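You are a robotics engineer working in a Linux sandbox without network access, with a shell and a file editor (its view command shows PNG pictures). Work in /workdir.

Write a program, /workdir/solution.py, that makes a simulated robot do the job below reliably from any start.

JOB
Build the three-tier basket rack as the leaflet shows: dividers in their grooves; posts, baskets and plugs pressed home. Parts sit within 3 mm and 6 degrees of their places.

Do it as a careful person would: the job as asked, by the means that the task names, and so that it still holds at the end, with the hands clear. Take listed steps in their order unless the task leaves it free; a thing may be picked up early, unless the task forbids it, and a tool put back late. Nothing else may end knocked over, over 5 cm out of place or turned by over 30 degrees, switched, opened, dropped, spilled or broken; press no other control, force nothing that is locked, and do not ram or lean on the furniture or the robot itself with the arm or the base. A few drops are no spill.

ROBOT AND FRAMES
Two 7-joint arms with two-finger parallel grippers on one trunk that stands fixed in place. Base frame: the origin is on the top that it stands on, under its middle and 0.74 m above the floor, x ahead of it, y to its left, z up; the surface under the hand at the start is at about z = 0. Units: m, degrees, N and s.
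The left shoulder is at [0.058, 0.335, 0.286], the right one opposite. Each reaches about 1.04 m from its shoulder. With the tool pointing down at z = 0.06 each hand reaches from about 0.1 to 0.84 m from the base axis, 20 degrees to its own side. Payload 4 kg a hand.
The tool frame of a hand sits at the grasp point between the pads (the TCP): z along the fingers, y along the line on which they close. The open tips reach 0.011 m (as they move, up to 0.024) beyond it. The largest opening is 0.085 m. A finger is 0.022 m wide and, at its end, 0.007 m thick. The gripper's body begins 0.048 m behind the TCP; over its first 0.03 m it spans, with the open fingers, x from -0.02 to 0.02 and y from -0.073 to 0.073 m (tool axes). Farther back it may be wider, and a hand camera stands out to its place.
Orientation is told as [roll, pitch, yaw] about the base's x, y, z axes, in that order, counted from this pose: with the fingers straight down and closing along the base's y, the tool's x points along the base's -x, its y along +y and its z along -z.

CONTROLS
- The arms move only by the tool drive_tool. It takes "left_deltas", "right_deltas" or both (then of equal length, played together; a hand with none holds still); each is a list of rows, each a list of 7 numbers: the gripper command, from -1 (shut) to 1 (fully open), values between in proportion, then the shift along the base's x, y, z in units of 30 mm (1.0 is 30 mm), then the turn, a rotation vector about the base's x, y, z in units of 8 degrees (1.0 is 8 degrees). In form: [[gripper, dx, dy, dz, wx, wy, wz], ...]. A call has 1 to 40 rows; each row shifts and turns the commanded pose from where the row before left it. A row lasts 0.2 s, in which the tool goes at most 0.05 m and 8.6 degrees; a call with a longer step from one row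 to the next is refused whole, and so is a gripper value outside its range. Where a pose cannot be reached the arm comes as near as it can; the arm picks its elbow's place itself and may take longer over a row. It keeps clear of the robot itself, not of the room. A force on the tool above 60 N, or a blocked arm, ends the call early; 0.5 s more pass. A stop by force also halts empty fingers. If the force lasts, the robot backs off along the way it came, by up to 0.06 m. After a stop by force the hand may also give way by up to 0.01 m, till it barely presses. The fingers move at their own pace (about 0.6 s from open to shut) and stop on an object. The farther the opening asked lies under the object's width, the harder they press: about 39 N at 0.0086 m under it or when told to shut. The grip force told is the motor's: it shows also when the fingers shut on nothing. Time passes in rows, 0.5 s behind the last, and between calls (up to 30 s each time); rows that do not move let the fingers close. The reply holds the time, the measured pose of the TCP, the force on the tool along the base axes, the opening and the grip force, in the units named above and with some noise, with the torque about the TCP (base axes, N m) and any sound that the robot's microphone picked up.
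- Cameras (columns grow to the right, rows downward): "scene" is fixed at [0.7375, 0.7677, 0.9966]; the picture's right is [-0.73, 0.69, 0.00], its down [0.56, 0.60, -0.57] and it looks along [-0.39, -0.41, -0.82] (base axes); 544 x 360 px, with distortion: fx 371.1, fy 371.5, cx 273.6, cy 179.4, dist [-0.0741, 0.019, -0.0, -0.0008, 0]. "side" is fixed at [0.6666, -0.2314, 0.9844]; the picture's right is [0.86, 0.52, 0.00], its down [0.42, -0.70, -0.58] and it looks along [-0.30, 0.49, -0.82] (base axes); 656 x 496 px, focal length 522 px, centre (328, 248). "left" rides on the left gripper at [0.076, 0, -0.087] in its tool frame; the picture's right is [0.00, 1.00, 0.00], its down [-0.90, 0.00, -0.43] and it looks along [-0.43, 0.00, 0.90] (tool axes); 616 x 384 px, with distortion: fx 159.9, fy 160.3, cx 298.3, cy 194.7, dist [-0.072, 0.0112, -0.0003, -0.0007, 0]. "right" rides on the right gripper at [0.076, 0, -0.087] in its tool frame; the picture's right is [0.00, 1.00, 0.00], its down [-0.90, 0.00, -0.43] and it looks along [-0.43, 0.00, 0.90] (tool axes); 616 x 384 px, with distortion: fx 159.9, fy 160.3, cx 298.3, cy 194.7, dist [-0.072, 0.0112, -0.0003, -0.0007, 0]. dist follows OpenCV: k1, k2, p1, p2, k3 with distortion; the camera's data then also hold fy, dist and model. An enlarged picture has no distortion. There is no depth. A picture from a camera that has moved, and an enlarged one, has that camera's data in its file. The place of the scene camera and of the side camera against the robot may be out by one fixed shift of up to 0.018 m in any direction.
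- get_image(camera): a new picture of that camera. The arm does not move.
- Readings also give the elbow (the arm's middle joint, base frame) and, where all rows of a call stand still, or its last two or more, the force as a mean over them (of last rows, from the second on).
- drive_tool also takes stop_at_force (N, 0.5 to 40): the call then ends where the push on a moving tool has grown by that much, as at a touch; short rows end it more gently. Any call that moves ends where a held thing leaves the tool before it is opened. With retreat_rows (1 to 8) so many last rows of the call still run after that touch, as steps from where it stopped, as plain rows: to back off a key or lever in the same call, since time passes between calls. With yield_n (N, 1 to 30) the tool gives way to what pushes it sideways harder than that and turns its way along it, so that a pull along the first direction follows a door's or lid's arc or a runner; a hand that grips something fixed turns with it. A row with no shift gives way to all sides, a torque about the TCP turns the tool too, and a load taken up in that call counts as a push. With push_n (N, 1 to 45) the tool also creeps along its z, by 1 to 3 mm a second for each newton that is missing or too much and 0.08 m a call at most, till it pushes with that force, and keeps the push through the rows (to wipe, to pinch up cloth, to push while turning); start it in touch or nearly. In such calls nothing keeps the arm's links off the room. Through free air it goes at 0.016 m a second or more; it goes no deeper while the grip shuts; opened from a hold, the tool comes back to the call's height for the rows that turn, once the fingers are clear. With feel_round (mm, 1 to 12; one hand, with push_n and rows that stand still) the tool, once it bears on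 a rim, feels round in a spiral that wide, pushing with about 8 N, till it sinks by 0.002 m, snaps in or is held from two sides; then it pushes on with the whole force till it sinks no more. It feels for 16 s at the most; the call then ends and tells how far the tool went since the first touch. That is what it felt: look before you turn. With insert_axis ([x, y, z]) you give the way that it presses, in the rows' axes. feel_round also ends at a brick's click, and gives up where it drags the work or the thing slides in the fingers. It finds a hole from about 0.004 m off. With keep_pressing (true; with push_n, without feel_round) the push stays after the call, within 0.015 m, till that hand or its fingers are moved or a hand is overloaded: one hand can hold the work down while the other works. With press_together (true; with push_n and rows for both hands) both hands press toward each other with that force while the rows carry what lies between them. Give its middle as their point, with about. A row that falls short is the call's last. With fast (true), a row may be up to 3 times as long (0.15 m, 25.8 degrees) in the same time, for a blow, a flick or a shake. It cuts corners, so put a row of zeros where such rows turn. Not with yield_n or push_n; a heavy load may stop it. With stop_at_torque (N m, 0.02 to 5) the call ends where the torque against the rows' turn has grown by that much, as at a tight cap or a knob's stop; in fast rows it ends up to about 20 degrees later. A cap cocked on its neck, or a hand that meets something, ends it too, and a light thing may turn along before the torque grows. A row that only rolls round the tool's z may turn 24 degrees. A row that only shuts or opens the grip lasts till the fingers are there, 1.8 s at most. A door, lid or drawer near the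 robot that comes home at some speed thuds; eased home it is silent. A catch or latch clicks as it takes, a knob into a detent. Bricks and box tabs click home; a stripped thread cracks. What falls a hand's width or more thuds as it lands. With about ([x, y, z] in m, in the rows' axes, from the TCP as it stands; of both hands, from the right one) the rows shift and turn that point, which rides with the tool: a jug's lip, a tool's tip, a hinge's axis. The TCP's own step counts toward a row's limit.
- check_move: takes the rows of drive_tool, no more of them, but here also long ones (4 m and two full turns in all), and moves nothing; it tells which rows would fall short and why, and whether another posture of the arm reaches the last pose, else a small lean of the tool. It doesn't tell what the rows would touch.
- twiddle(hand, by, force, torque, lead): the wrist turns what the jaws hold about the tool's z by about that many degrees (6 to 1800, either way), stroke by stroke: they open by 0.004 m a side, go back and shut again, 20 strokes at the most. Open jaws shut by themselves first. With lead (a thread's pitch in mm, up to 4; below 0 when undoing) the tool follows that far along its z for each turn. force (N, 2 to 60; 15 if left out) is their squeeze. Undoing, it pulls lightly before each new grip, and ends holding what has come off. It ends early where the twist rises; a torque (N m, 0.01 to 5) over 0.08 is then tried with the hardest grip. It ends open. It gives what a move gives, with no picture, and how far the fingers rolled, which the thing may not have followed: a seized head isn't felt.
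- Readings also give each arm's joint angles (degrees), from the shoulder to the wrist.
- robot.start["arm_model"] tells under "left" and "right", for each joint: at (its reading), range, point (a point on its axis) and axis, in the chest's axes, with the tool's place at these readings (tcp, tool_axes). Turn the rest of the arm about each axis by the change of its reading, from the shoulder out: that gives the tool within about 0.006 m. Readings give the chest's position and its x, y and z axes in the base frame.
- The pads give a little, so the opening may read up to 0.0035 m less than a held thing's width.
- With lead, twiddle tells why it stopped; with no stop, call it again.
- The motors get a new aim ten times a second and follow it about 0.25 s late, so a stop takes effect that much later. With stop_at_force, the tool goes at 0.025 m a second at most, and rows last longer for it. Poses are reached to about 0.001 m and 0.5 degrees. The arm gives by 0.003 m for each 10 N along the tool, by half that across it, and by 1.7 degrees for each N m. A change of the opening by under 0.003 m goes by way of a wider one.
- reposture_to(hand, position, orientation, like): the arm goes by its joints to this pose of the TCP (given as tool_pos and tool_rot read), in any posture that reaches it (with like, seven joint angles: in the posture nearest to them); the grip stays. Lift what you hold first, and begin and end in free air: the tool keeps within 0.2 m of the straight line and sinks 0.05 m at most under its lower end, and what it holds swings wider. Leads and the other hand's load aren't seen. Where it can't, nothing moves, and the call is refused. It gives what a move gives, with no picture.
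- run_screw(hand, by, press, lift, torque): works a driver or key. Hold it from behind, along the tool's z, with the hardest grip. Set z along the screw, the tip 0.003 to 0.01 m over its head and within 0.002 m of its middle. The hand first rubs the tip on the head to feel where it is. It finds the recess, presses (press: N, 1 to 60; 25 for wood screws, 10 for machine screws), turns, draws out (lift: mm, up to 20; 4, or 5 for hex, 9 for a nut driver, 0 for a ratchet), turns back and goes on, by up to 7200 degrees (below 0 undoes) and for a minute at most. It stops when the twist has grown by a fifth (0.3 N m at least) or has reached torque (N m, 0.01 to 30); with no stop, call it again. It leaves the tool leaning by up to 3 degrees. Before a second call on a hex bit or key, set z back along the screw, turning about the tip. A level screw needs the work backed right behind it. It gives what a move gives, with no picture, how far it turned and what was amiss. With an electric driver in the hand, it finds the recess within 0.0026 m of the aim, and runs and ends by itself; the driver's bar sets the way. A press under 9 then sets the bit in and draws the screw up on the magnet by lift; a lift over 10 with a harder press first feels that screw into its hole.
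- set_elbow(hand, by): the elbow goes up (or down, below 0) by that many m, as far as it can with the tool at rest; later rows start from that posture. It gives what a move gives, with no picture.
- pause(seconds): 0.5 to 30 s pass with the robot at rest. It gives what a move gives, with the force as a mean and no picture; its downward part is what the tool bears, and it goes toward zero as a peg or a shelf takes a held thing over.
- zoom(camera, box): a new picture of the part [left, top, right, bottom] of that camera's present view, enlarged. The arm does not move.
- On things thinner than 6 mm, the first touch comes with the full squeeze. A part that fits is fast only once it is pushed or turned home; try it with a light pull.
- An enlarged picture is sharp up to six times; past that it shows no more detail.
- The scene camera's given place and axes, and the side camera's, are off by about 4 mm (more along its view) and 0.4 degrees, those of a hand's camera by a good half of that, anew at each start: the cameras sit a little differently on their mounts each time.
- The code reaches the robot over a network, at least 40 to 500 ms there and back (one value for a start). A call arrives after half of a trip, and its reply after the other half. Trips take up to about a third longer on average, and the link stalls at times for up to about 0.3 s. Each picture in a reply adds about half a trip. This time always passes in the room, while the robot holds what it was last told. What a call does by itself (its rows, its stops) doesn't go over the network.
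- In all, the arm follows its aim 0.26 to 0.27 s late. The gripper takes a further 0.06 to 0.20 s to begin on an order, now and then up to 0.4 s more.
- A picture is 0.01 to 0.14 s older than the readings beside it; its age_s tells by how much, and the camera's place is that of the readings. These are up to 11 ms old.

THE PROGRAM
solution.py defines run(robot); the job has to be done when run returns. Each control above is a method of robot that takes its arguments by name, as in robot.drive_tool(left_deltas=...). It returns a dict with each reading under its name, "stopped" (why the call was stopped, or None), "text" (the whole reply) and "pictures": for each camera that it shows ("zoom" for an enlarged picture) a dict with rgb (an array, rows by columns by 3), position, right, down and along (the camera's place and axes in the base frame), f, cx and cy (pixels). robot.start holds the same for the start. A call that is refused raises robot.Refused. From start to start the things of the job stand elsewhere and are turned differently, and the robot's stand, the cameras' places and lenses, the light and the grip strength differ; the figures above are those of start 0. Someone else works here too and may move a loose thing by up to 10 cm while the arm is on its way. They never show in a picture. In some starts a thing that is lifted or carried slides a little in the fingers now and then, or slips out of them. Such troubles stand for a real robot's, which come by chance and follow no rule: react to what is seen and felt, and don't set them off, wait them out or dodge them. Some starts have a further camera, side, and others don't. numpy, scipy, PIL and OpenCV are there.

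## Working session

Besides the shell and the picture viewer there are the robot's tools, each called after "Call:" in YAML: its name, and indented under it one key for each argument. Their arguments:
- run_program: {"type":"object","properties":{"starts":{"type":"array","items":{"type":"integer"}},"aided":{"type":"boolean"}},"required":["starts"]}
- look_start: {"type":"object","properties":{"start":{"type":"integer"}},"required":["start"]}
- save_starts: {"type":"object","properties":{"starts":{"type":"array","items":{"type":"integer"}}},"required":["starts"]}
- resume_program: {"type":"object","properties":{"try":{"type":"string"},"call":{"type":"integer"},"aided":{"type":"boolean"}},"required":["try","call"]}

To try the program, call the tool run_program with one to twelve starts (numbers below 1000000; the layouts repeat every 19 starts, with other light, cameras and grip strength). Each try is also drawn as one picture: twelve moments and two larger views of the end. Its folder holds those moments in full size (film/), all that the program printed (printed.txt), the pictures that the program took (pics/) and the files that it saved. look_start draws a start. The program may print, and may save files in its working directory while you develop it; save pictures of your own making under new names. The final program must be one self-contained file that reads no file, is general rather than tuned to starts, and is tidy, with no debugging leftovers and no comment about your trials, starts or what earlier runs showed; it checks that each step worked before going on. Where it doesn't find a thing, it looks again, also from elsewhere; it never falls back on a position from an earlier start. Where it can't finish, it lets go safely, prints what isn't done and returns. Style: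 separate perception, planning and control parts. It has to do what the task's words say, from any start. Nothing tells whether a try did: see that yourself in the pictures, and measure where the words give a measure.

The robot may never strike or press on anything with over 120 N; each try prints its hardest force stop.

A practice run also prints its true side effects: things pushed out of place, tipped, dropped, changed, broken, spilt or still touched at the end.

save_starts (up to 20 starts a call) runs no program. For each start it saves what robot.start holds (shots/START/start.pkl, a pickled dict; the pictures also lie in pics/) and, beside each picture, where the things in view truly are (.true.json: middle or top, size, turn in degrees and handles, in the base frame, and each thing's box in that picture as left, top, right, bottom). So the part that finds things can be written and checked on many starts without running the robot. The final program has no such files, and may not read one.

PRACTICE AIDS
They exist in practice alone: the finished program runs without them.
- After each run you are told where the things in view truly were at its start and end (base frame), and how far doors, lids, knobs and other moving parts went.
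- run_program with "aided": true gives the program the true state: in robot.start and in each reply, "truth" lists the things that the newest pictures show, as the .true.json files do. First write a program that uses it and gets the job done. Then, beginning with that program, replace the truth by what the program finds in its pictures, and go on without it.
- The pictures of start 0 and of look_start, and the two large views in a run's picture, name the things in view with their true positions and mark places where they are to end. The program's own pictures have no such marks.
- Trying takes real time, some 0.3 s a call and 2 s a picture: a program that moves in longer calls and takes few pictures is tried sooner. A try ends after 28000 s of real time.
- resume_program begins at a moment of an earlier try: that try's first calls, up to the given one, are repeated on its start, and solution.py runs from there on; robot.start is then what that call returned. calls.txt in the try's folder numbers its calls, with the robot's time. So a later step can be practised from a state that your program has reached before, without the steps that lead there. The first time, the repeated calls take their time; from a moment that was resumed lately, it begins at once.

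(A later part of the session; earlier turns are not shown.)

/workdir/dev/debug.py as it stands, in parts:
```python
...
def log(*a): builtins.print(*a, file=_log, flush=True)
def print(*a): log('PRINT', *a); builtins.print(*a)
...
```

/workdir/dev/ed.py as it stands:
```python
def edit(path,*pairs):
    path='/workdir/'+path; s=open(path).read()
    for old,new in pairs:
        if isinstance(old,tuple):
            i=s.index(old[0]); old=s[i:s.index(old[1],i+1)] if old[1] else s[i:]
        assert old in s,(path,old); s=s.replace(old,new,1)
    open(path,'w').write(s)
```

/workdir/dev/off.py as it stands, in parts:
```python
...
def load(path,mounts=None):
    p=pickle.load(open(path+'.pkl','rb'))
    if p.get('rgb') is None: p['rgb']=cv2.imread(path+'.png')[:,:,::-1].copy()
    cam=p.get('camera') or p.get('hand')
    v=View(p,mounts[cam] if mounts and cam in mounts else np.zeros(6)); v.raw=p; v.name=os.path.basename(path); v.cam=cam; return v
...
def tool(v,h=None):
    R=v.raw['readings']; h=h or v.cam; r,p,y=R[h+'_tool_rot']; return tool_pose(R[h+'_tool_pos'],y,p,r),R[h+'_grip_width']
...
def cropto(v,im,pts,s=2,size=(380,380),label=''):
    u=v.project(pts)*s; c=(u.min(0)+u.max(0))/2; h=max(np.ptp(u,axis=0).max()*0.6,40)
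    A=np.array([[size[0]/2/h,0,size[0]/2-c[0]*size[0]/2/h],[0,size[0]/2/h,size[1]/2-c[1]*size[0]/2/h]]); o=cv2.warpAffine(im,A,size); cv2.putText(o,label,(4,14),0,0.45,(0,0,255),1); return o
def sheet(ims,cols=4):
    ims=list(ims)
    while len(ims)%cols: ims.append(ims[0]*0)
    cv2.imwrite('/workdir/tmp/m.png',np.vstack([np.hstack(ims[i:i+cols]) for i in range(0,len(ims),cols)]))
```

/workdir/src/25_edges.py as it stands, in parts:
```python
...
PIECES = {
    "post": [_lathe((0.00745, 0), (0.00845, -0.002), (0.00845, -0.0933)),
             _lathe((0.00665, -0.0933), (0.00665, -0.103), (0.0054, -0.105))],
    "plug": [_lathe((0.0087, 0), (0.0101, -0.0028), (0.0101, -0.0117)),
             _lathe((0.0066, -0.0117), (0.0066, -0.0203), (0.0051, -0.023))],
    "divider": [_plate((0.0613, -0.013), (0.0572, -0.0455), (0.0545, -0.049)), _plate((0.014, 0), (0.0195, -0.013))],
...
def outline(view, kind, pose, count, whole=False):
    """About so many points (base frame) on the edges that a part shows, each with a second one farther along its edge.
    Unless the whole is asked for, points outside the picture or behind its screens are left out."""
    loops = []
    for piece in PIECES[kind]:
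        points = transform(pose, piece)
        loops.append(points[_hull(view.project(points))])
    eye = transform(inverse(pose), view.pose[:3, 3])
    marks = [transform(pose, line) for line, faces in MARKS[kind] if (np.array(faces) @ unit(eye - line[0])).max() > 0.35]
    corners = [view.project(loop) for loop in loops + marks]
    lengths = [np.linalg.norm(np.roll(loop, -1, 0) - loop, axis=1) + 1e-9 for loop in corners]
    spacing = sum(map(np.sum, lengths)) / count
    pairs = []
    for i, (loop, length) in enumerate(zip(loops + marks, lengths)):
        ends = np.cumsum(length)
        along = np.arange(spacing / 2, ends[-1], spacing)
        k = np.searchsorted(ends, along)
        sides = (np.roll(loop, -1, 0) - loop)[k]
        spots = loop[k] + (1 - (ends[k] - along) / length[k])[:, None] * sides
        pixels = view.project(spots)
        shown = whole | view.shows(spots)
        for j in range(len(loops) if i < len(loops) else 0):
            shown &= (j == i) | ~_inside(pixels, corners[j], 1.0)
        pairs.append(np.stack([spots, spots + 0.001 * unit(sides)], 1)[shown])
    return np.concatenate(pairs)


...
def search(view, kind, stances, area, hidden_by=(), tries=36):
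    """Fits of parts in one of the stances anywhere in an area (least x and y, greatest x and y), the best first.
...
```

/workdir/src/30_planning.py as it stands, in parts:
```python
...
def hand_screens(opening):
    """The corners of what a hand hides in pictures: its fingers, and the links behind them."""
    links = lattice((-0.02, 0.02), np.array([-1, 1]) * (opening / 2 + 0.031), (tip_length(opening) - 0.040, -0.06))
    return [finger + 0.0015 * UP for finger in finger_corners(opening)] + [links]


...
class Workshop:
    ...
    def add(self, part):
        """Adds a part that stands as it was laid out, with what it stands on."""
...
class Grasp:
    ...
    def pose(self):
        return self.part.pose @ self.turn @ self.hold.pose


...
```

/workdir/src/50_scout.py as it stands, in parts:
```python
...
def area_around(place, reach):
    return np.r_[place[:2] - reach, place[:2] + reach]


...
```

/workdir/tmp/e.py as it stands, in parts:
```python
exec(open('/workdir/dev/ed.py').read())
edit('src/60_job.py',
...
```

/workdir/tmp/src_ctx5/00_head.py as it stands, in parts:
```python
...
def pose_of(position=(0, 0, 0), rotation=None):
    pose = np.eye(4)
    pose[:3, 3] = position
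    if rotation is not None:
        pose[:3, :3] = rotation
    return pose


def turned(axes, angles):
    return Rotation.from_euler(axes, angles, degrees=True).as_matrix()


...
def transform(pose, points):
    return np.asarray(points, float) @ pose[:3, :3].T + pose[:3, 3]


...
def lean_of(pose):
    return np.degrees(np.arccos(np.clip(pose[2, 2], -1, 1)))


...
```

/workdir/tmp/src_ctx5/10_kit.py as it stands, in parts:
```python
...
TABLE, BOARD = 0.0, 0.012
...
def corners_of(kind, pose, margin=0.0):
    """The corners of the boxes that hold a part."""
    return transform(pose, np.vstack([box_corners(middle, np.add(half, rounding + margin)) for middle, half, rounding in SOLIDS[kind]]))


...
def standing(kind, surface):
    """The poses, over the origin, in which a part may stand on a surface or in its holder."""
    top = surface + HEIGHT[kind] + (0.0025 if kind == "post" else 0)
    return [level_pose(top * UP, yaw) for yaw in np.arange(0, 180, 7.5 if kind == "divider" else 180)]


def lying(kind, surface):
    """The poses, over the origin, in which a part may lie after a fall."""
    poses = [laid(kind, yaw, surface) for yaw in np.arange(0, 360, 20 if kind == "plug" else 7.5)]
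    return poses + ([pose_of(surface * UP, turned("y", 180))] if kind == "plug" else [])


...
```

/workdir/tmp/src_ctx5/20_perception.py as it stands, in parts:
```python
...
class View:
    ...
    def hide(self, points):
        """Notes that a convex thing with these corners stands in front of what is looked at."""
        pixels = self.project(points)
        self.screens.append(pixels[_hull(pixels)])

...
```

```bash
cd /workdir && grep -H "STOP:stopped (left hand): the \(arm was\|force on the tool passed\)" runs/016_*/log.txt | sed 's/runs.016_//; s/.log.txt//' | cut -c1-175; python - <<'E'
import pickle,numpy as np
for n in range(19):
    s=pickle.load(open(f'/workdir/shots/{n}/start.pkl','rb')); print(n,s['chest position'],list(s['pictures']),np.round(s['pictures']['scene']['position'],2), np.round(s['pictures']['side']['position'],2) if 'side' in s['pictures'] else '')
E
```

```text
start10:#510 t=1639.6 l repos err=[42.4  1.1 -1.6] dq=13.2 -> [-0.0498, 0.5945, 0.3542] [3.4, -42.2, -19.7] F[0.2, 0.2, 0.4] T[-0.01, 0.05, -0.01] w=0.0 STOP:stopped (left han
start10:#569 t=1908.2 l repos err=[22.9  7.  -7.2] dq=6.3 -> [-0.0325, 0.73, 0.38] [2.1, -45.2, -9.3] F[0.8, -0.6, -0.2] T[-0.01, 0.06, -0.04] w=0.0 STOP:stopped (left hand): 
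start10:#629 t=2185.8 l repos err=[30.6  6.7  0. ] dq=5.9 -> [-0.0249, 0.73, 0.3874] [1.9, -47.2, -7.8] F[4.5, -2.2, -1.7] T[0.02, 0.13, 0.05] w=0.0 STOP:stopped (left hand): 
start10:#763 t=2782.7 l repos err=[ 85.3 -20.2  48.4] dq=14.0 -> [-0.0306, 0.5061, 0.3563] [-1.0, -47.1, 0.3] F[0.4, 0.0, 0.9] T[0.01, -0.04, 0.03] w=0.0 STOP:stopped (left ha
start10:#765 t=2785.4 l repos err=[ -95.5 -138.6   20.3] dq=47.9 -> [-0.0309, 0.5085, 0.355] [-0.5, -46.9, -1.4] F[-0.8, -0.2, 0.1] T[0.0, -0.01, 0.07] w=0.0 STOP:stopped (lef
start13:#1005 t=4233.0 l repos err=[29.7  6.6 -0.7] dq=5.5 -> [-0.0255, 0.7306, 0.3867] [1.7, -47.1, -7.4] F[-0.7, -0.1, 0.2] T[0.0, -0.02, 0.0] w=0.0 STOP:stopped (left hand)
start13:#1129 t=4749.9 l repos err=[100.6 -21.4  49.5] dq=15.7 -> [-0.0185, 0.5042, 0.3562] [-1.2, -47.3, 0.7] F[0.1, -0.7, -0.3] T[-0.04, 0.04, 0.0] w=0.0 STOP:stopped (left 
start13:#1185 t=4987.3 l repos err=[30.   6.8  0. ] dq=5.6 -> [-0.0251, 0.7306, 0.3871] [1.2, -47.2, -6.6] F[-0.1, -0.2, -0.1] T[0.04, 0.0, -0.01] w=0.0 STOP:stopped (left han
start17:#519 t=2285.6 l repos err=[ 19.7   0.9 -14.5] dq=8.1 -> [-0.0366, 0.5851, 0.368] [2.4, -44.7, -10.5] F[-0.4, -0.9, 0.0] T[0.01, -0.02, 0.03] w=0.0003 STOP:stopped (lef
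start5:#604 t=2545.0 l repos err=[ 54.7  -3.  -17.2] dq=11.0 -> [-0.0454, 0.8639, 0.3373] [6.4, -42.0, -0.4] F[-0.3, 0.0, 0.5] T[0.0, -0.01, -0.02] w=0.0 STOP:stopped (left ha
start5:#643 t=2728.2 l repos err=[ 51.2   7.3 -17.6] dq=10.5 -> [-0.0382, 0.6636, 0.3653] [3.7, -44.3, -16.1] F[0.2, 0.0, -0.5] T[0.05, -0.06, 0.01] w=0.0 STOP:stopped (left h
start5:#694 t=2968.6 l repos err=[ 52.6  -3.4 -11.5] dq=8.5 -> [-0.0422, 0.8827, 0.339] [5.6, -43.7, 5.1] F[-0.7, -1.1, -1.0] T[0.0, -0.03, 0.02] w=0.0 STOP:stopped (left hand
start6:#531 t=2271.3 l repos err=[62.1 38.2 25.3] dq=25.6 -> [-0.0648, 0.5066, 0.3315] [3.3, -42.2, -31.1] F[-1.0, -0.1, 0.4] T[-0.03, 0.01, -0.02] w=0.0305 STOP:stopped (left
start7:#695 t=2494.0 l repos err=[ 85.2 -20.   43.4] dq=12.0 -> [-0.0234, 0.5517, 0.3498] [0.3, -48.1, -20.2] F[-0.2, 0.1, 0.1] T[0.02, -0.01, 0.01] w=0.04 STOP:stopped (left 
start7:#860 t=3271.0 l repos err=[ 71.6 -19.9  43.1] dq=10.8 -> [-0.0369, 0.5516, 0.3499] [0.4, -47.8, -20.9] F[-0.9, -0.5, 0.7] T[0.02, -0.02, -0.02] w=0.04 STOP:stopped (lef
start7:#1017 t=3976.3 l repos err=[ 84.9 -20.2  43.4] dq=11.9 -> [-0.0239, 0.5514, 0.3501] [0.5, -47.9, -21.2] F[0.4, 1.0, 0.4] T[0.03, 0.0, -0.01] w=0.04 STOP:stopped (left h
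0 [-0.0, -0.0002, 0.2859] ['scene', 'right', 'left', 'side'] [0.74 0.77 1.  ] [ 0.67 -0.23  0.98]
1 [0.0, -0.0, 0.2858] ['scene', 'right', 'left', 'side'] [ 0.66 -0.2   1.02] [0.82 0.91 1.31]
2 [0.0002, 0.0, 0.2858] ['scene', 'right', 'left', 'side'] [ 0.88 -0.36  0.74] [ 1.27 -0.86  1.15]
3 [0.0002, -0.0001, 0.2857] ['scene', 'right', 'left', 'side'] [ 0.86 -0.36  0.73] [0.8  0.94 0.85]
4 [-0.0001, 0.0002, 0.2856] ['scene', 'right', 'left', 'side'] [ 0.91 -0.27  0.92] [-0.15 -0.26  0.92]
5 [-0.0, 0.0002, 0.2856] ['scene', 'right', 'left', 'side'] [0.96 0.91 1.27] [ 0.65 -0.26  1.  ]
6 [0.0001, -0.0002, 0.286] ['scene', 'right', 'left', 'side'] [ 0.84 -0.39  0.75] [ 1.19 -0.91  1.16]
7 [0.0001, 0.0002, 0.2857] ['scene', 'right', 'left', 'side'] [0.8  0.83 0.95] [ 0.91 -0.58  1.08]
8 [-0.0002, -0.0001, 0.2856] ['scene', 'right', 'left', 'side'] [ 0.81 -0.42  0.67] [ 1.15 -0.99  1.02]
9 [0.0, 0.0001, 0.2859] ['scene', 'right', 'left', 'side'] [ 0.88 -0.38  0.76] [0.74 0.85 0.97]
10 [0.0001, 0.0001, 0.2859] ['scene', 'right', 'left', 'side'] [ 1.06 -0.44  1.05] [ 0.33 -0.71  1.05]
11 [-0.0, -0.0001, 0.2857] ['scene', 'right', 'left', 'side'] [ 0.65 -0.2   0.97] [0.84 0.92 0.81]
12 [-0.0001, -0.0, 0.2859] ['scene', 'right', 'left', 'side'] [ 0.97 -0.61  0.99] [0.77 0.8  0.98]
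13 [0.0, 0.0, 0.2859] ['scene', 'right', 'left', 'side'] [0.96 0.94 0.68] [ 0.73 -0.48  0.68]
14 [-0.0, -0.0001, 0.2856] ['scene', 'right', 'left', 'side'] [ 0.83 -0.25  0.88] [ 1.14 -0.61  1.46]
15 [-0.0, -0.0001, 0.2859] ['scene', 'right', 'left', 'side'] [ 0.7  -0.31  0.89] [-0.16 -0.3   0.72]
16 [0.0, -0.0, 0.2858] ['scene', 'right', 'left', 'side'] [ 0.74 -0.51  0.71] [0.96 0.93 0.71]
17 [-0.0001, -0.0001, 0.2859] ['scene', 'right', 'left', 'side'] [0.91 0.84 0.86] [ 0.87 -0.18  0.94]
18 [-0.0, -0.0001, 0.2857] ['scene', 'right', 'left', 'side'] [ 0.64 -0.16  1.  ] [0.86 0.92 1.28]
```

View /workdir/runs/016_start4/film.png

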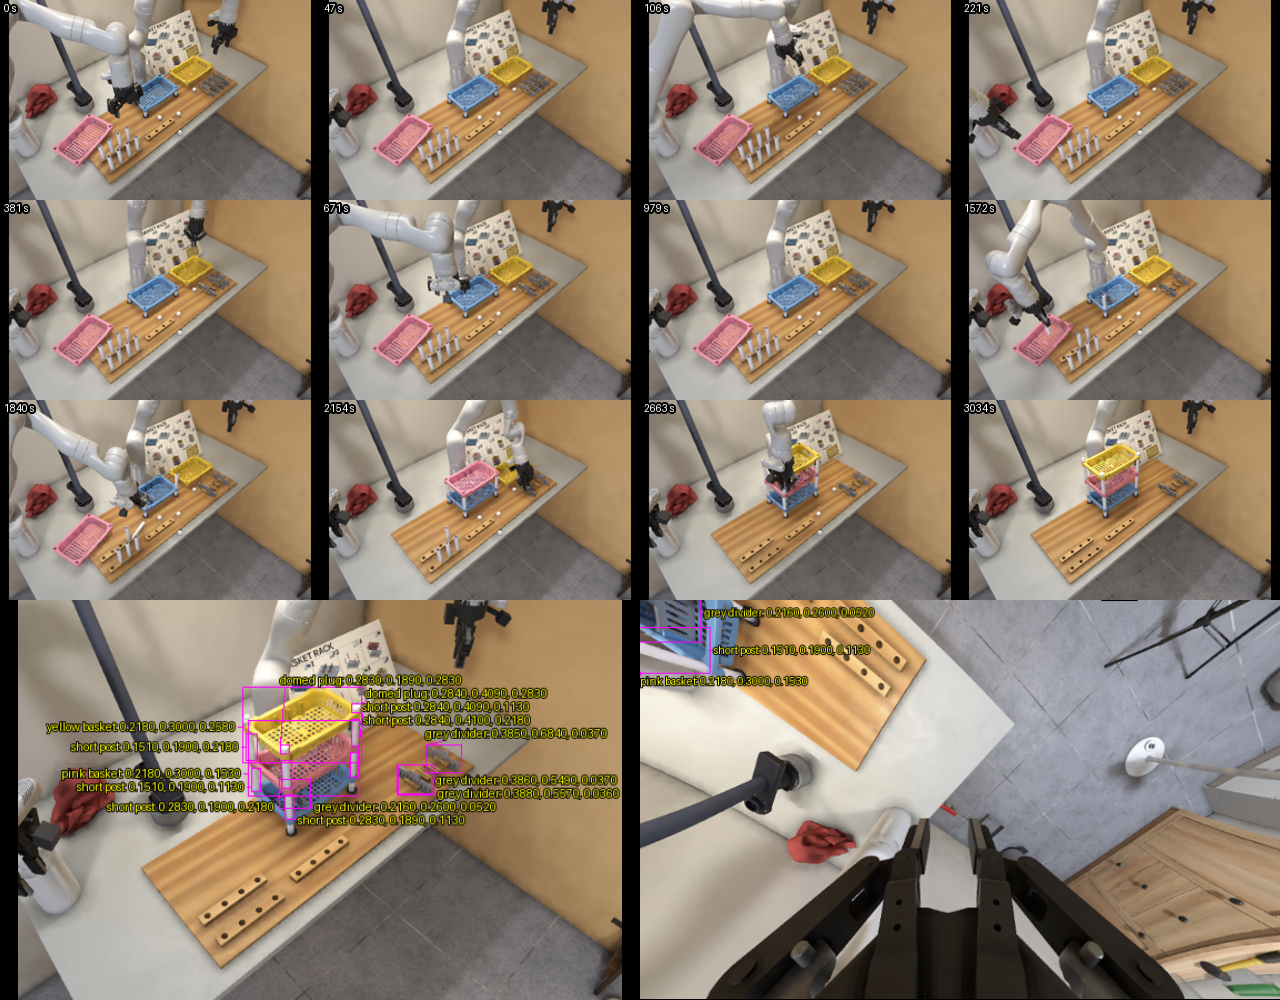

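```bash
cd /workdir && cat > tmp/u1.py <<'E'
exec(open('/workdir/dev/off.py').read())
import re
rows=[]
for d in sorted(glob.glob('/workdir/runs/01[56]_*')):
    L=open(d+'/log.txt').read().split('\n'); M=pickle.load(open(d+'/mounts.pk','rb')); cur=None; n=0; ex=[]; tr=[]
    for l in L:
        m=re.match(r'#(\d+)',l)
        if m: n=int(m[1])
        m=re.match(r'  @choose_grasp ===== (\S+) \[(.*?)\]',l)
        if m: cur=(m[1],np.array(m[2].split(),float))
        if 'zoom' in l and 'confirm' in l and cur and cur[0]=='plug': rows.append(('confirm',d,n,cur[1]))
        if 'zoom' in l and ('_examine' in l or '_shots' in l or 'inspect' in l): ex.append((n,l.split()[-1]))
        m=re.match(r'  @pin_down (\S+) ([\d.]+) \[(.*?)\] \[(.*?)\] mid .* from \[(.*?)\] lean (\d+)',l)
        if m:
            first=[a for a,t in ex if t!='_examine'][-1]; looks=[a for a,t in ex[-3:] if t=='_examine']
            rows.append(('pin',d,[first]+looks,m[1],float(m[2]),pose_of(np.array(m[3].split(),float)/1000,turned('xyz',np.array(m[4].split(),float))),np.array(m[5].split(),float)/1000,int(m[6])))
pickle.dump(rows,open('/workdir/tmp/rows.pk','wb'))
ims=[]
def ld(d,n): return load(f'{d}/c{n:04d}',pickle.load(open(d+'/mounts.pk','rb')))
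for r in rows:
    if r[0]=='confirm' and 'start4' in r[1] or r[0]=='confirm' and len(ims)<3:
        v=ld(r[1],r[2]); im=cv2.resize(v.rgb[:,:,::-1],None,fx=2,fy=2,interpolation=cv2.INTER_CUBIC); ims.append(cropto(v,im,corners_of('plug',pose_of(r[3]),0.004),size=(200,200),label=f'{r[1][-7:]}#{r[2]}'))
seen=set()
for r in rows:
    if r[0]=='pin' and r[3]=='plug' and r[4]>0.5:
        key=(r[1],tuple((r[5][:3,3]/0.02).round()))
        if key in seen or len(ims)>44: continue
        seen.add(key)
        for n in r[2][1:3]:
            v=ld(r[1],n); im=cv2.resize(v.rgb[:,:,::-1],None,fx=2,fy=2,interpolation=cv2.INTER_CUBIC); ims.append(cropto(v,im,corners_of('plug',r[5],0.002),size=(200,200),label=f'{r[1][-7:]}#{n} {lean_of(r[5]):.0f}'))
sheet(ims[:42],7); print(len(ims), sum(r[0]=='confirm' for r in rows), sum(r[0]=='pin' for r in rows))
E
python tmp/u1.py
```

```text
34 42 354
```

View /workdir/tmp/m.png

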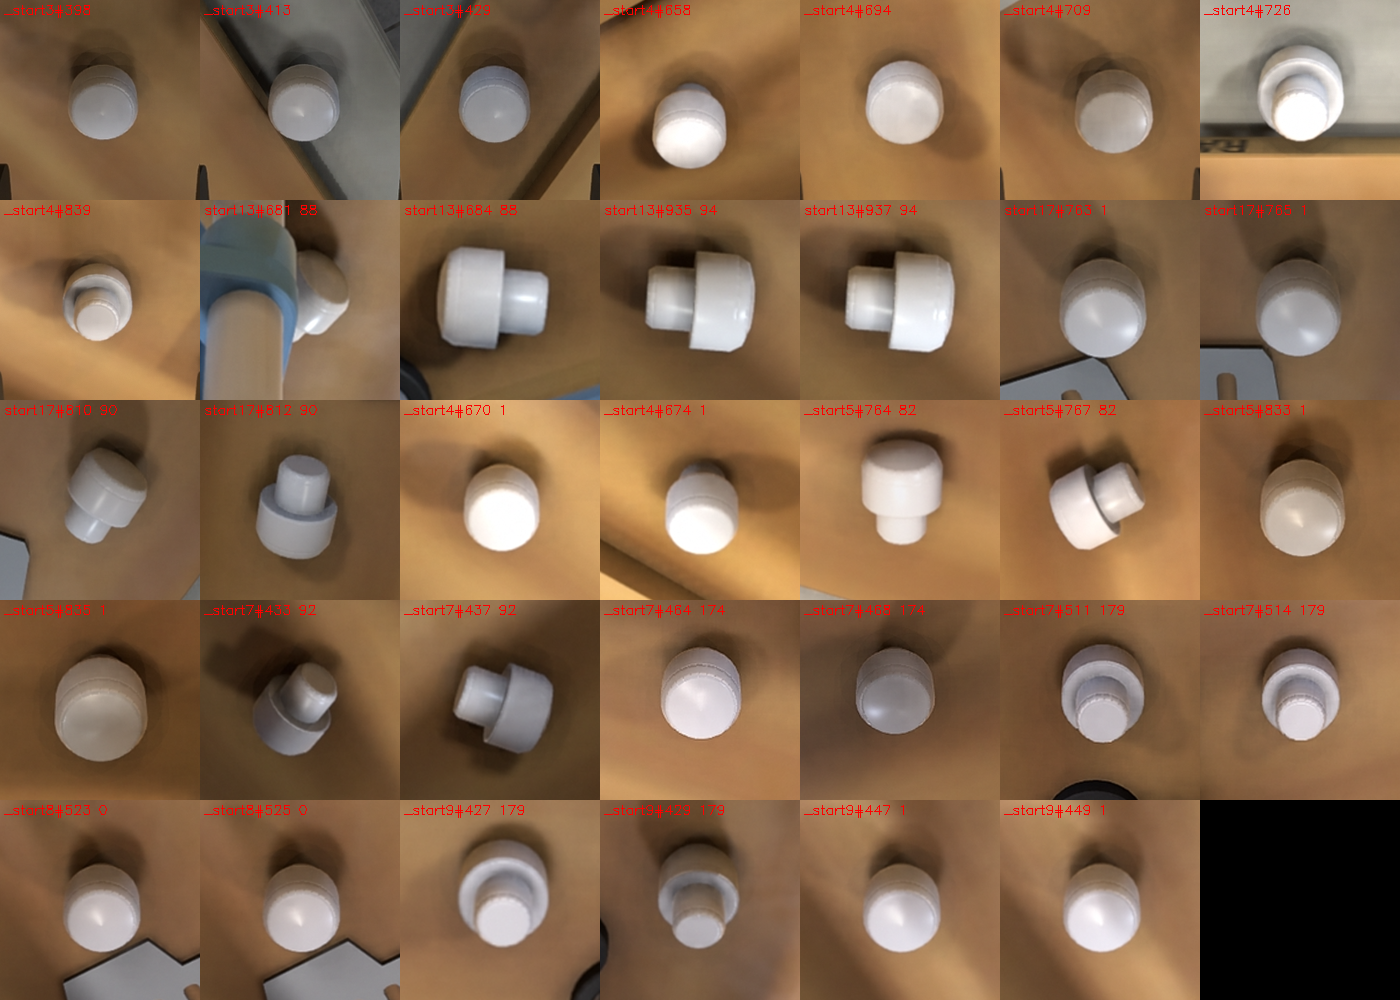

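```bash
cd /workdir && cp -r src tmp/src_ctx6 && cat dev/ed.py && python - <<'E'
exec(open('/workdir/dev/ed.py').read())
edit('src/25_edges.py',
("""    pairs = []
    for i, (loop, length)""","""    in_front = (0, 1) if kind == "divider" else (int(eye[2] < PIECES[kind][0][:, 2].min()),)
    pairs = []
    for i, (loop, length)"""),
("for j in range(len(loops) if i < len(loops) else 0):","for j in in_front if i < len(loops) else ():"))
E
cat > tmp/u2.py <<'E'
exec(open('/workdir/dev/off.py').read())
rows=pickle.load(open('/workdir/tmp/rows.pk','rb'))
def ld(d,n):
    v=load(f'{d}/c{n:04d}',pickle.load(open(d+'/mounts.pk','rb'))); T,w=tool(v)
    for c in hand_screens(w): v.hide(transform(T,c))
    return v
for r in rows:
    if r[0]=='confirm':
        v=ld(r[1],r[2]); A=area_around(r[3],0.015); out=[]; t=time.time()
        for st in (standing('plug',BOARD)+standing('plug',TABLE), [lying('plug',BOARD)[-1],lying('plug',TABLE)[-1]], lying('plug',BOARD)[:-1]):
            f=search(v,'plug',st,A,tries=8); out.append(f'{f[0].support:.2f} z{f[0].pose[2,3]*1000:.0f} l{lean_of(f[0].pose):.0f}' if f else '-')
        print(r[1][-7:],r[2],out,f'{time.time()-t:.1f}')
E
OMP_NUM_THREADS=1 python tmp/u2.py
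```

```text
def edit(path,*pairs):
    path='/workdir/'+path; s=open(path).read()
    for old,new in pairs:
        if isinstance(old,tuple):
            i=s.index(old[0]); old=s[i:s.index(old[1],i+1)] if old[1] else s[i:]
        assert old in s,(path,old); s=s.replace(old,new,1)
    open(path,'w').write(s)
_start3 398 ['0.90 z35 l0', '0.51 z20 l179', '0.33 z21 l91'] 0.6
_start3 413 ['0.90 z23 l0', '0.55 z9 l177', '0.33 z22 l91'] 0.4
_start3 429 ['0.94 z35 l0', '0.56 z21 l179', '0.32 z24 l90'] 0.4
_start3 444 ['0.91 z35 l0', '0.50 z20 l180', '0.22 z17 l92'] 0.5
start10 442 ['0.92 z35 l0', '0.54 z21 l179', '0.30 z23 l91'] 0.4
start10 457 ['0.90 z35 l0', '0.55 z21 l178', '0.28 z15 l89'] 0.5
start10 472 ['0.92 z35 l0', '0.50 z20 l178', '0.32 z22 l90'] 0.4
start10 487 ['0.95 z35 l0', '0.56 z21 l177', '0.27 z20 l90'] 0.3
start13 653 ['0.90 z35 l0', '0.54 z22 l178', '0.28 z21 l90'] 0.6
start13 668 ['0.88 z35 l0', '0.51 z22 l177', '0.30 z27 l89'] 0.4
start13 689 ['0.91 z23 l0', '0.56 z10 l177', '0.29 z27 l89'] 0.4
start13 923 ['0.85 z35 l0', '0.37 z16 l176', '0.27 z16 l92'] 0.6
start17 736 ['0.75 z35 l0', '0.26 z11 l179', '0.47 z27 l88'] 0.4
start17 751 ['0.92 z35 l0', '0.52 z20 l179', '0.36 z24 l91'] 0.6
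start17 798 ['0.90 z35 l0', '0.53 z21 l179', '0.26 z21 l90'] 0.4
start17 853 ['0.92 z23 l0', '0.54 z9 l178', '0.31 z27 l89'] 0.5
_start4 658 ['0.76 z35 l0', '0.37 z22 l179', '0.50 z30 l89'] 0.5
_start4 694 ['0.89 z36 l0', '0.56 z22 l178', '0.26 z18 l90'] 0.3
_start4 709 ['0.86 z35 l0', '0.52 z22 l176', '0.31 z22 l91'] 0.4
_start4 726 ['0.52 z23 l0', '0.78 z3 l180', '0.26 z20 l87'] 0.4
_start4 839 ['0.56 z35 l0', '0.72 z16 l179', '0.26 z24 l90'] 0.3
_start5 747 ['0.72 z35 l0', '0.26 z10 l180', '0.48 z27 l90'] 0.3
_start5 806 ['0.87 z35 l0', '0.52 z21 l176', '0.30 z21 l90'] 0.3
_start5 822 ['0.91 z35 l0', '0.55 z21 l177', '0.27 z23 l90'] 0.3
_start5 858 ['0.86 z23 l0', '0.51 z9 l177', '0.26 z15 l91'] 0.4
_start6 611 ['0.84 z35 l0', '0.45 z21 l178', '0.51 z29 l88'] 0.4
_start6 628 ['0.71 z35 l0', '0.30 z19 l179', '0.50 z28 l89'] 0.3
_start6 645 ['0.81 z23 l0', '0.51 z10 l176', '0.30 z15 l91'] 0.4
_start6 660 ['0.94 z35 l0', '0.56 z21 l176', '0.26 z21 l89'] 0.4
_start7 422 ['0.80 z35 l0', '0.42 z21 l179', '0.50 z29 l88'] 0.4
_start7 441 ['0.69 z35 l0', '0.20 z3 l179', '0.48 z28 l90'] 0.4
_start7 456 ['-', '-', '-'] 0.1
_start7 484 ['0.92 z35 l0', '0.54 z20 l177', '0.29 z18 l91'] 0.3
_start7 498 ['0.86 z23 l0', '0.40 z3 l176', '0.28 z23 l91'] 0.4
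_start8 519 ['0.17 z23 l0', '0.09 z0 l179', '0.23 z22 l89'] 0.4
_start8 544 ['0.90 z35 l0', '0.52 z21 l177', '0.27 z19 l92'] 0.5
_start8 559 ['0.86 z35 l0', '0.41 z18 l177', '0.27 z24 l90'] 0.5
_start8 573 ['0.79 z23 l0', '0.48 z10 l176', '0.28 z25 l91'] 0.5
_start9 407 ['0.66 z35 l0', '0.33 z21 l179', '0.46 z28 l88'] 0.4
_start9 436 ['0.86 z35 l0', '0.49 z21 l179', '0.32 z19 l90'] 0.5
_start9 471 ['0.84 z23 l0', '0.53 z11 l176', '0.30 z21 l89'] 0.5
_start9 485 ['0.83 z23 l0', '0.54 z10 l176', '0.24 z19 l89'] 0.5
```

```bash
cd /workdir && cat > tmp/u3.py <<'E'
exec(open('/workdir/dev/off.py').read())
rows=[r for r in pickle.load(open('/workdir/tmp/rows.pk','rb')) if r[0]=='pin']
def ld(d,n):
    v=load(f'{d}/c{n:04d}',pickle.load(open(d+'/mounts.pk','rb'))); T,w=tool(v)
    for c in hand_screens(w): v.hide(transform(T,c))
    return v
out=[]
for r in rows[int(sys.argv[1])::2]:
    _,d,ns,kind,sup,P,frm,ln=r
    if len(ns)<2: continue
    vs=[ld(d,n) for n in ns]; res=[]
    floor=frm[2]-0.012
    S=BOARD if frm[2]<(0.075 if ln<35 and kind=='post' else 0.05) else floor
    st=standing(kind,S)+standing(kind,S-0.012)+lying(kind,S)
    for v in vs[:2]:
        f=search(v,kind,st,area_around(frm,0.02 if v is vs[0] else 0.03),tries=12); res.append(f[0].support if f else 0)
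    out.append((kind,sup,*res,d[-7:],ns[0]))
pickle.dump(out,open(f'/workdir/tmp/u3_{sys.argv[1]}.pk','wb'))
E
for i in 0 1; do OMP_NUM_THREADS=1 python tmp/u3.py $i & done; wait; python - <<'E'
import pickle,numpy as np
np.set_printoptions(precision=2,linewidth=200,suppress=True)
R=sum((pickle.load(open(f'/workdir/tmp/u3_{i}.pk','rb')) for i in (0,1)),[])
for k,th in (('plug',.5),('post',.495),('divider',.4)):
    T=np.array([r[1:4] for r in R if r[0]==k and r[1]>th]); F=np.array([r[1:4] for r in R if r[0]==k and r[1]<=th])
    print(k,len(T),len(F)); print(' true first',np.sort(T[:,1])); print(' true close',np.sort(T[:,2])); print(' false first pct',np.percentile(F[:,1],[25,50,75,90,100]),'close',np.percentile(F[:,2],[25,50,75,90,100]))
E
```

```text
plug 21 188
 true first [0.58 0.58 0.63 0.65 0.68 0.69 0.71 0.72 0.73 0.73 0.74 0.74 0.75 0.77 0.81 0.81 0.82 0.84 0.89 0.89 0.93]
 true close [0.37 0.42 0.42 0.43 0.44 0.63 0.64 0.64 0.65 0.67 0.7  0.72 0.73 0.74 0.74 0.78 0.8  0.8  0.84 0.85 0.91]
 false first pct [0.   0.28 0.34 0.45 0.57] close [0.23 0.27 0.29 0.32 0.75]
post 31 61
 true first [0.3  0.4  0.43 0.44 0.44 0.46 0.48 0.5  0.55 0.57 0.58 0.6  0.63 0.66 0.66 0.67 0.68 0.69 0.7  0.7  0.7  0.71 0.72 0.72 0.77 0.83 0.85 0.86 0.87 0.88 0.89]
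 true close [0.   0.   0.48 0.56 0.56 0.57 0.58 0.65 0.67 0.68 0.68 0.68 0.69 0.71 0.72 0.75 0.75 0.75 0.75 0.75 0.76 0.76 0.76 0.87 0.88 0.88 0.89 0.89 0.89 0.9  0.91]
 false first pct [0.34 0.42 0.47 0.49 0.55] close [0.18 0.37 0.42 0.44 0.65]
divider 41 12
 true first [0.   0.   0.   0.21 0.32 0.32 0.4  0.4  0.4  0.41 0.41 0.42 0.42 0.44 0.45 0.49 0.5  0.5  0.56 0.57 0.58 0.59 0.62 0.62 0.62 0.63 0.63 0.64 0.66 0.69 0.69 0.69 0.72 0.73 0.73 0.74 0.8  0.81 0.82
 0.82 0.83]
 true close [0.   0.12 0.15 0.15 0.18 0.19 0.22 0.23 0.23 0.23 0.26 0.26 0.27 0.27 0.32 0.35 0.36 0.36 0.37 0.37 0.37 0.37 0.38 0.38 0.38 0.39 0.42 0.43 0.45 0.52 0.54 0.59 0.61 0.63 0.64 0.67 0.68 0.68 0.71
 0.75 0.78]
 false first pct [0.   0.23 0.27 0.4  0.48] close [0.   0.16 0.25 0.31 0.31]
```

```bash
cd /workdir && dev/ev runs/016_start17 0 330 | head -30; grep -v "repos err\|drive g=" runs/016_start17/log.txt | awk '/^#[0-9]+/{n=substr($1,2)+0} n>=50 && n<=135' | cut -c1-150 | grep -v "@search divider  (" | head -70
```

```text
54: @DROP divider at [0.3059 0.3241 0.2232]
56: divider: the divider slipped from the fingers
168: @find None (860.2s)
178: @DROP divider at [0.2177 0.2595 0.1361]
180: divider: the divider slipped from the fingers
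182: @find divider [217.7 260.2 76.5] [ 0.4 0.1 -179.9] (0.7s)
208: @DROP post at [ 0.3489 -0.0596 0.1921]
210: post: the post slipped from the fingers
220: @find post [349. -59. 118.9] [0. 0. 0.6] (18.9s)
318: divider: the divider is not where it was seen
326: @find divider [384.6 684.3 62.7] [ 0. 0. -0.1] (32.5s)
#58 zoom left _shots
      TRUE grey divider [0.329, 0.311, 0.068] yaw 91.0 tilt 46
  @search divider 0.39@[317, 301, 36] (23.7s)
#60 zoom left _examine
#63 zoom left _examine
#65 zoom left _examine
  @pin_down divider 0.18 [319.3 304.   71.8] [1.1 6.  8.8] mid [316.7 304.1  47.4] lean 6 from [317. 301.  36.] lean 0 (6.6s)
#67 zoom left _shots
  @search divider 0.33@[188, 320, 39] (7.3s)
#69 zoom left _shots
#71 zoom left _shots
  @search divider 0.32@[188, 304, 39] 0.30@[188, 330, 38] (8.8s)
#73 zoom left _shots
#75 zoom left _shots
  @search divider 0.31@[184, 340, 41] (8.7s)
#77 zoom left _shots
#79 zoom left _shots
  @search divider 0.32@[184, 246, 42] (6.6s)
#83 zoom right _sweep
#85 zoom right _sweep
#89 zoom left _sweep
#91 zoom left _sweep
#94 zoom left _shots
#99 zoom right _shots
  @search divider 0.32@[246, 21, 25] (11.5s)
#103 zoom left _shots
#106 zoom right _sweep
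#108 zoom right _sweep
#112 zoom left _sweep
#114 zoom left _sweep
#117 zoom left _shots
  @search divider 0.32@[188, 317, 39] (8.2s)
#122 zoom right _shots
#125 zoom left _shots
#128 zoom right _sweep
#130 zoom right _sweep
#134 zoom left _sweep
  @search divider 0.35@[315, 259, 15] 0.31@[336, 274, 15] (35.6s)
```

```bash
cd /workdir && grep -n "TRUE grey" runs/016_start17/log.txt | head -12; dev/mm 3 0.75 runs/016_start17/c00{58,60,63,67,71,89}.png runs/016_start17/c0{112,134,132}.png 2>&1 | tail -1; ls runs/016_start17/c01[0-6]*.png | tr '\n' ' '
```

```text
5:      TRUE grey divider [0.385, 0.55, 0.037] yaw 90.0 tilt 0
6:      TRUE grey divider [0.385, 0.595, 0.037] yaw 90.0 tilt 0
7:      TRUE grey divider [0.385, 0.64, 0.037] yaw 90.0 tilt 0
8:      TRUE grey divider [0.385, 0.685, 0.037] yaw 90.0 tilt 0
126:      TRUE grey divider [0.329, 0.311, 0.068] yaw 91.0 tilt 46
294:      TRUE grey divider [0.217, 0.26, 0.052] yaw 90.0 tilt 0
316:      TRUE grey divider [0.218, 0.339, 0.112] yaw 90.0 tilt 0
326:      TRUE grey divider [0.218, 0.339, 0.052] yaw 90.0 tilt 0
382:      TRUE grey divider [0.216, 0.258, 0.052] yaw 90.0 tilt 0
409:      TRUE grey divider [0.334, 0.311, 0.066] yaw 90.0 tilt 41
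440:      TRUE grey divider [0.336, 0.311, 0.065] yaw 90.0 tilt 40
496:      TRUE grey divider [0.338, 0.311, 0.065] yaw 90.0 tilt 38
runs/016_start17/c0103.png runs/016_start17/c0106.png runs/016_start17/c0108.png runs/016_start17/c0112.png runs/016_start17/c0114.png runs/016_start17/c0117.png runs/016_start17/c0122.png runs/016_start17/c0125.png runs/016_start17/c0128.png runs/016_start17/c0130.png runs/016_start17/c0134.png runs/016_start17/c0136.png runs/016_start17/c0139.png runs/016_start17/c0144.png runs/016_start17/c0148.png runs/016_start17/c0151.png runs/016_start17/c0153.png runs/016_start17/c0157.png runs/016_start17/c0159.png runs/016_start17/c0161.png runs/016_start17/c0165.png runs/016_start17/c0168.png 
```

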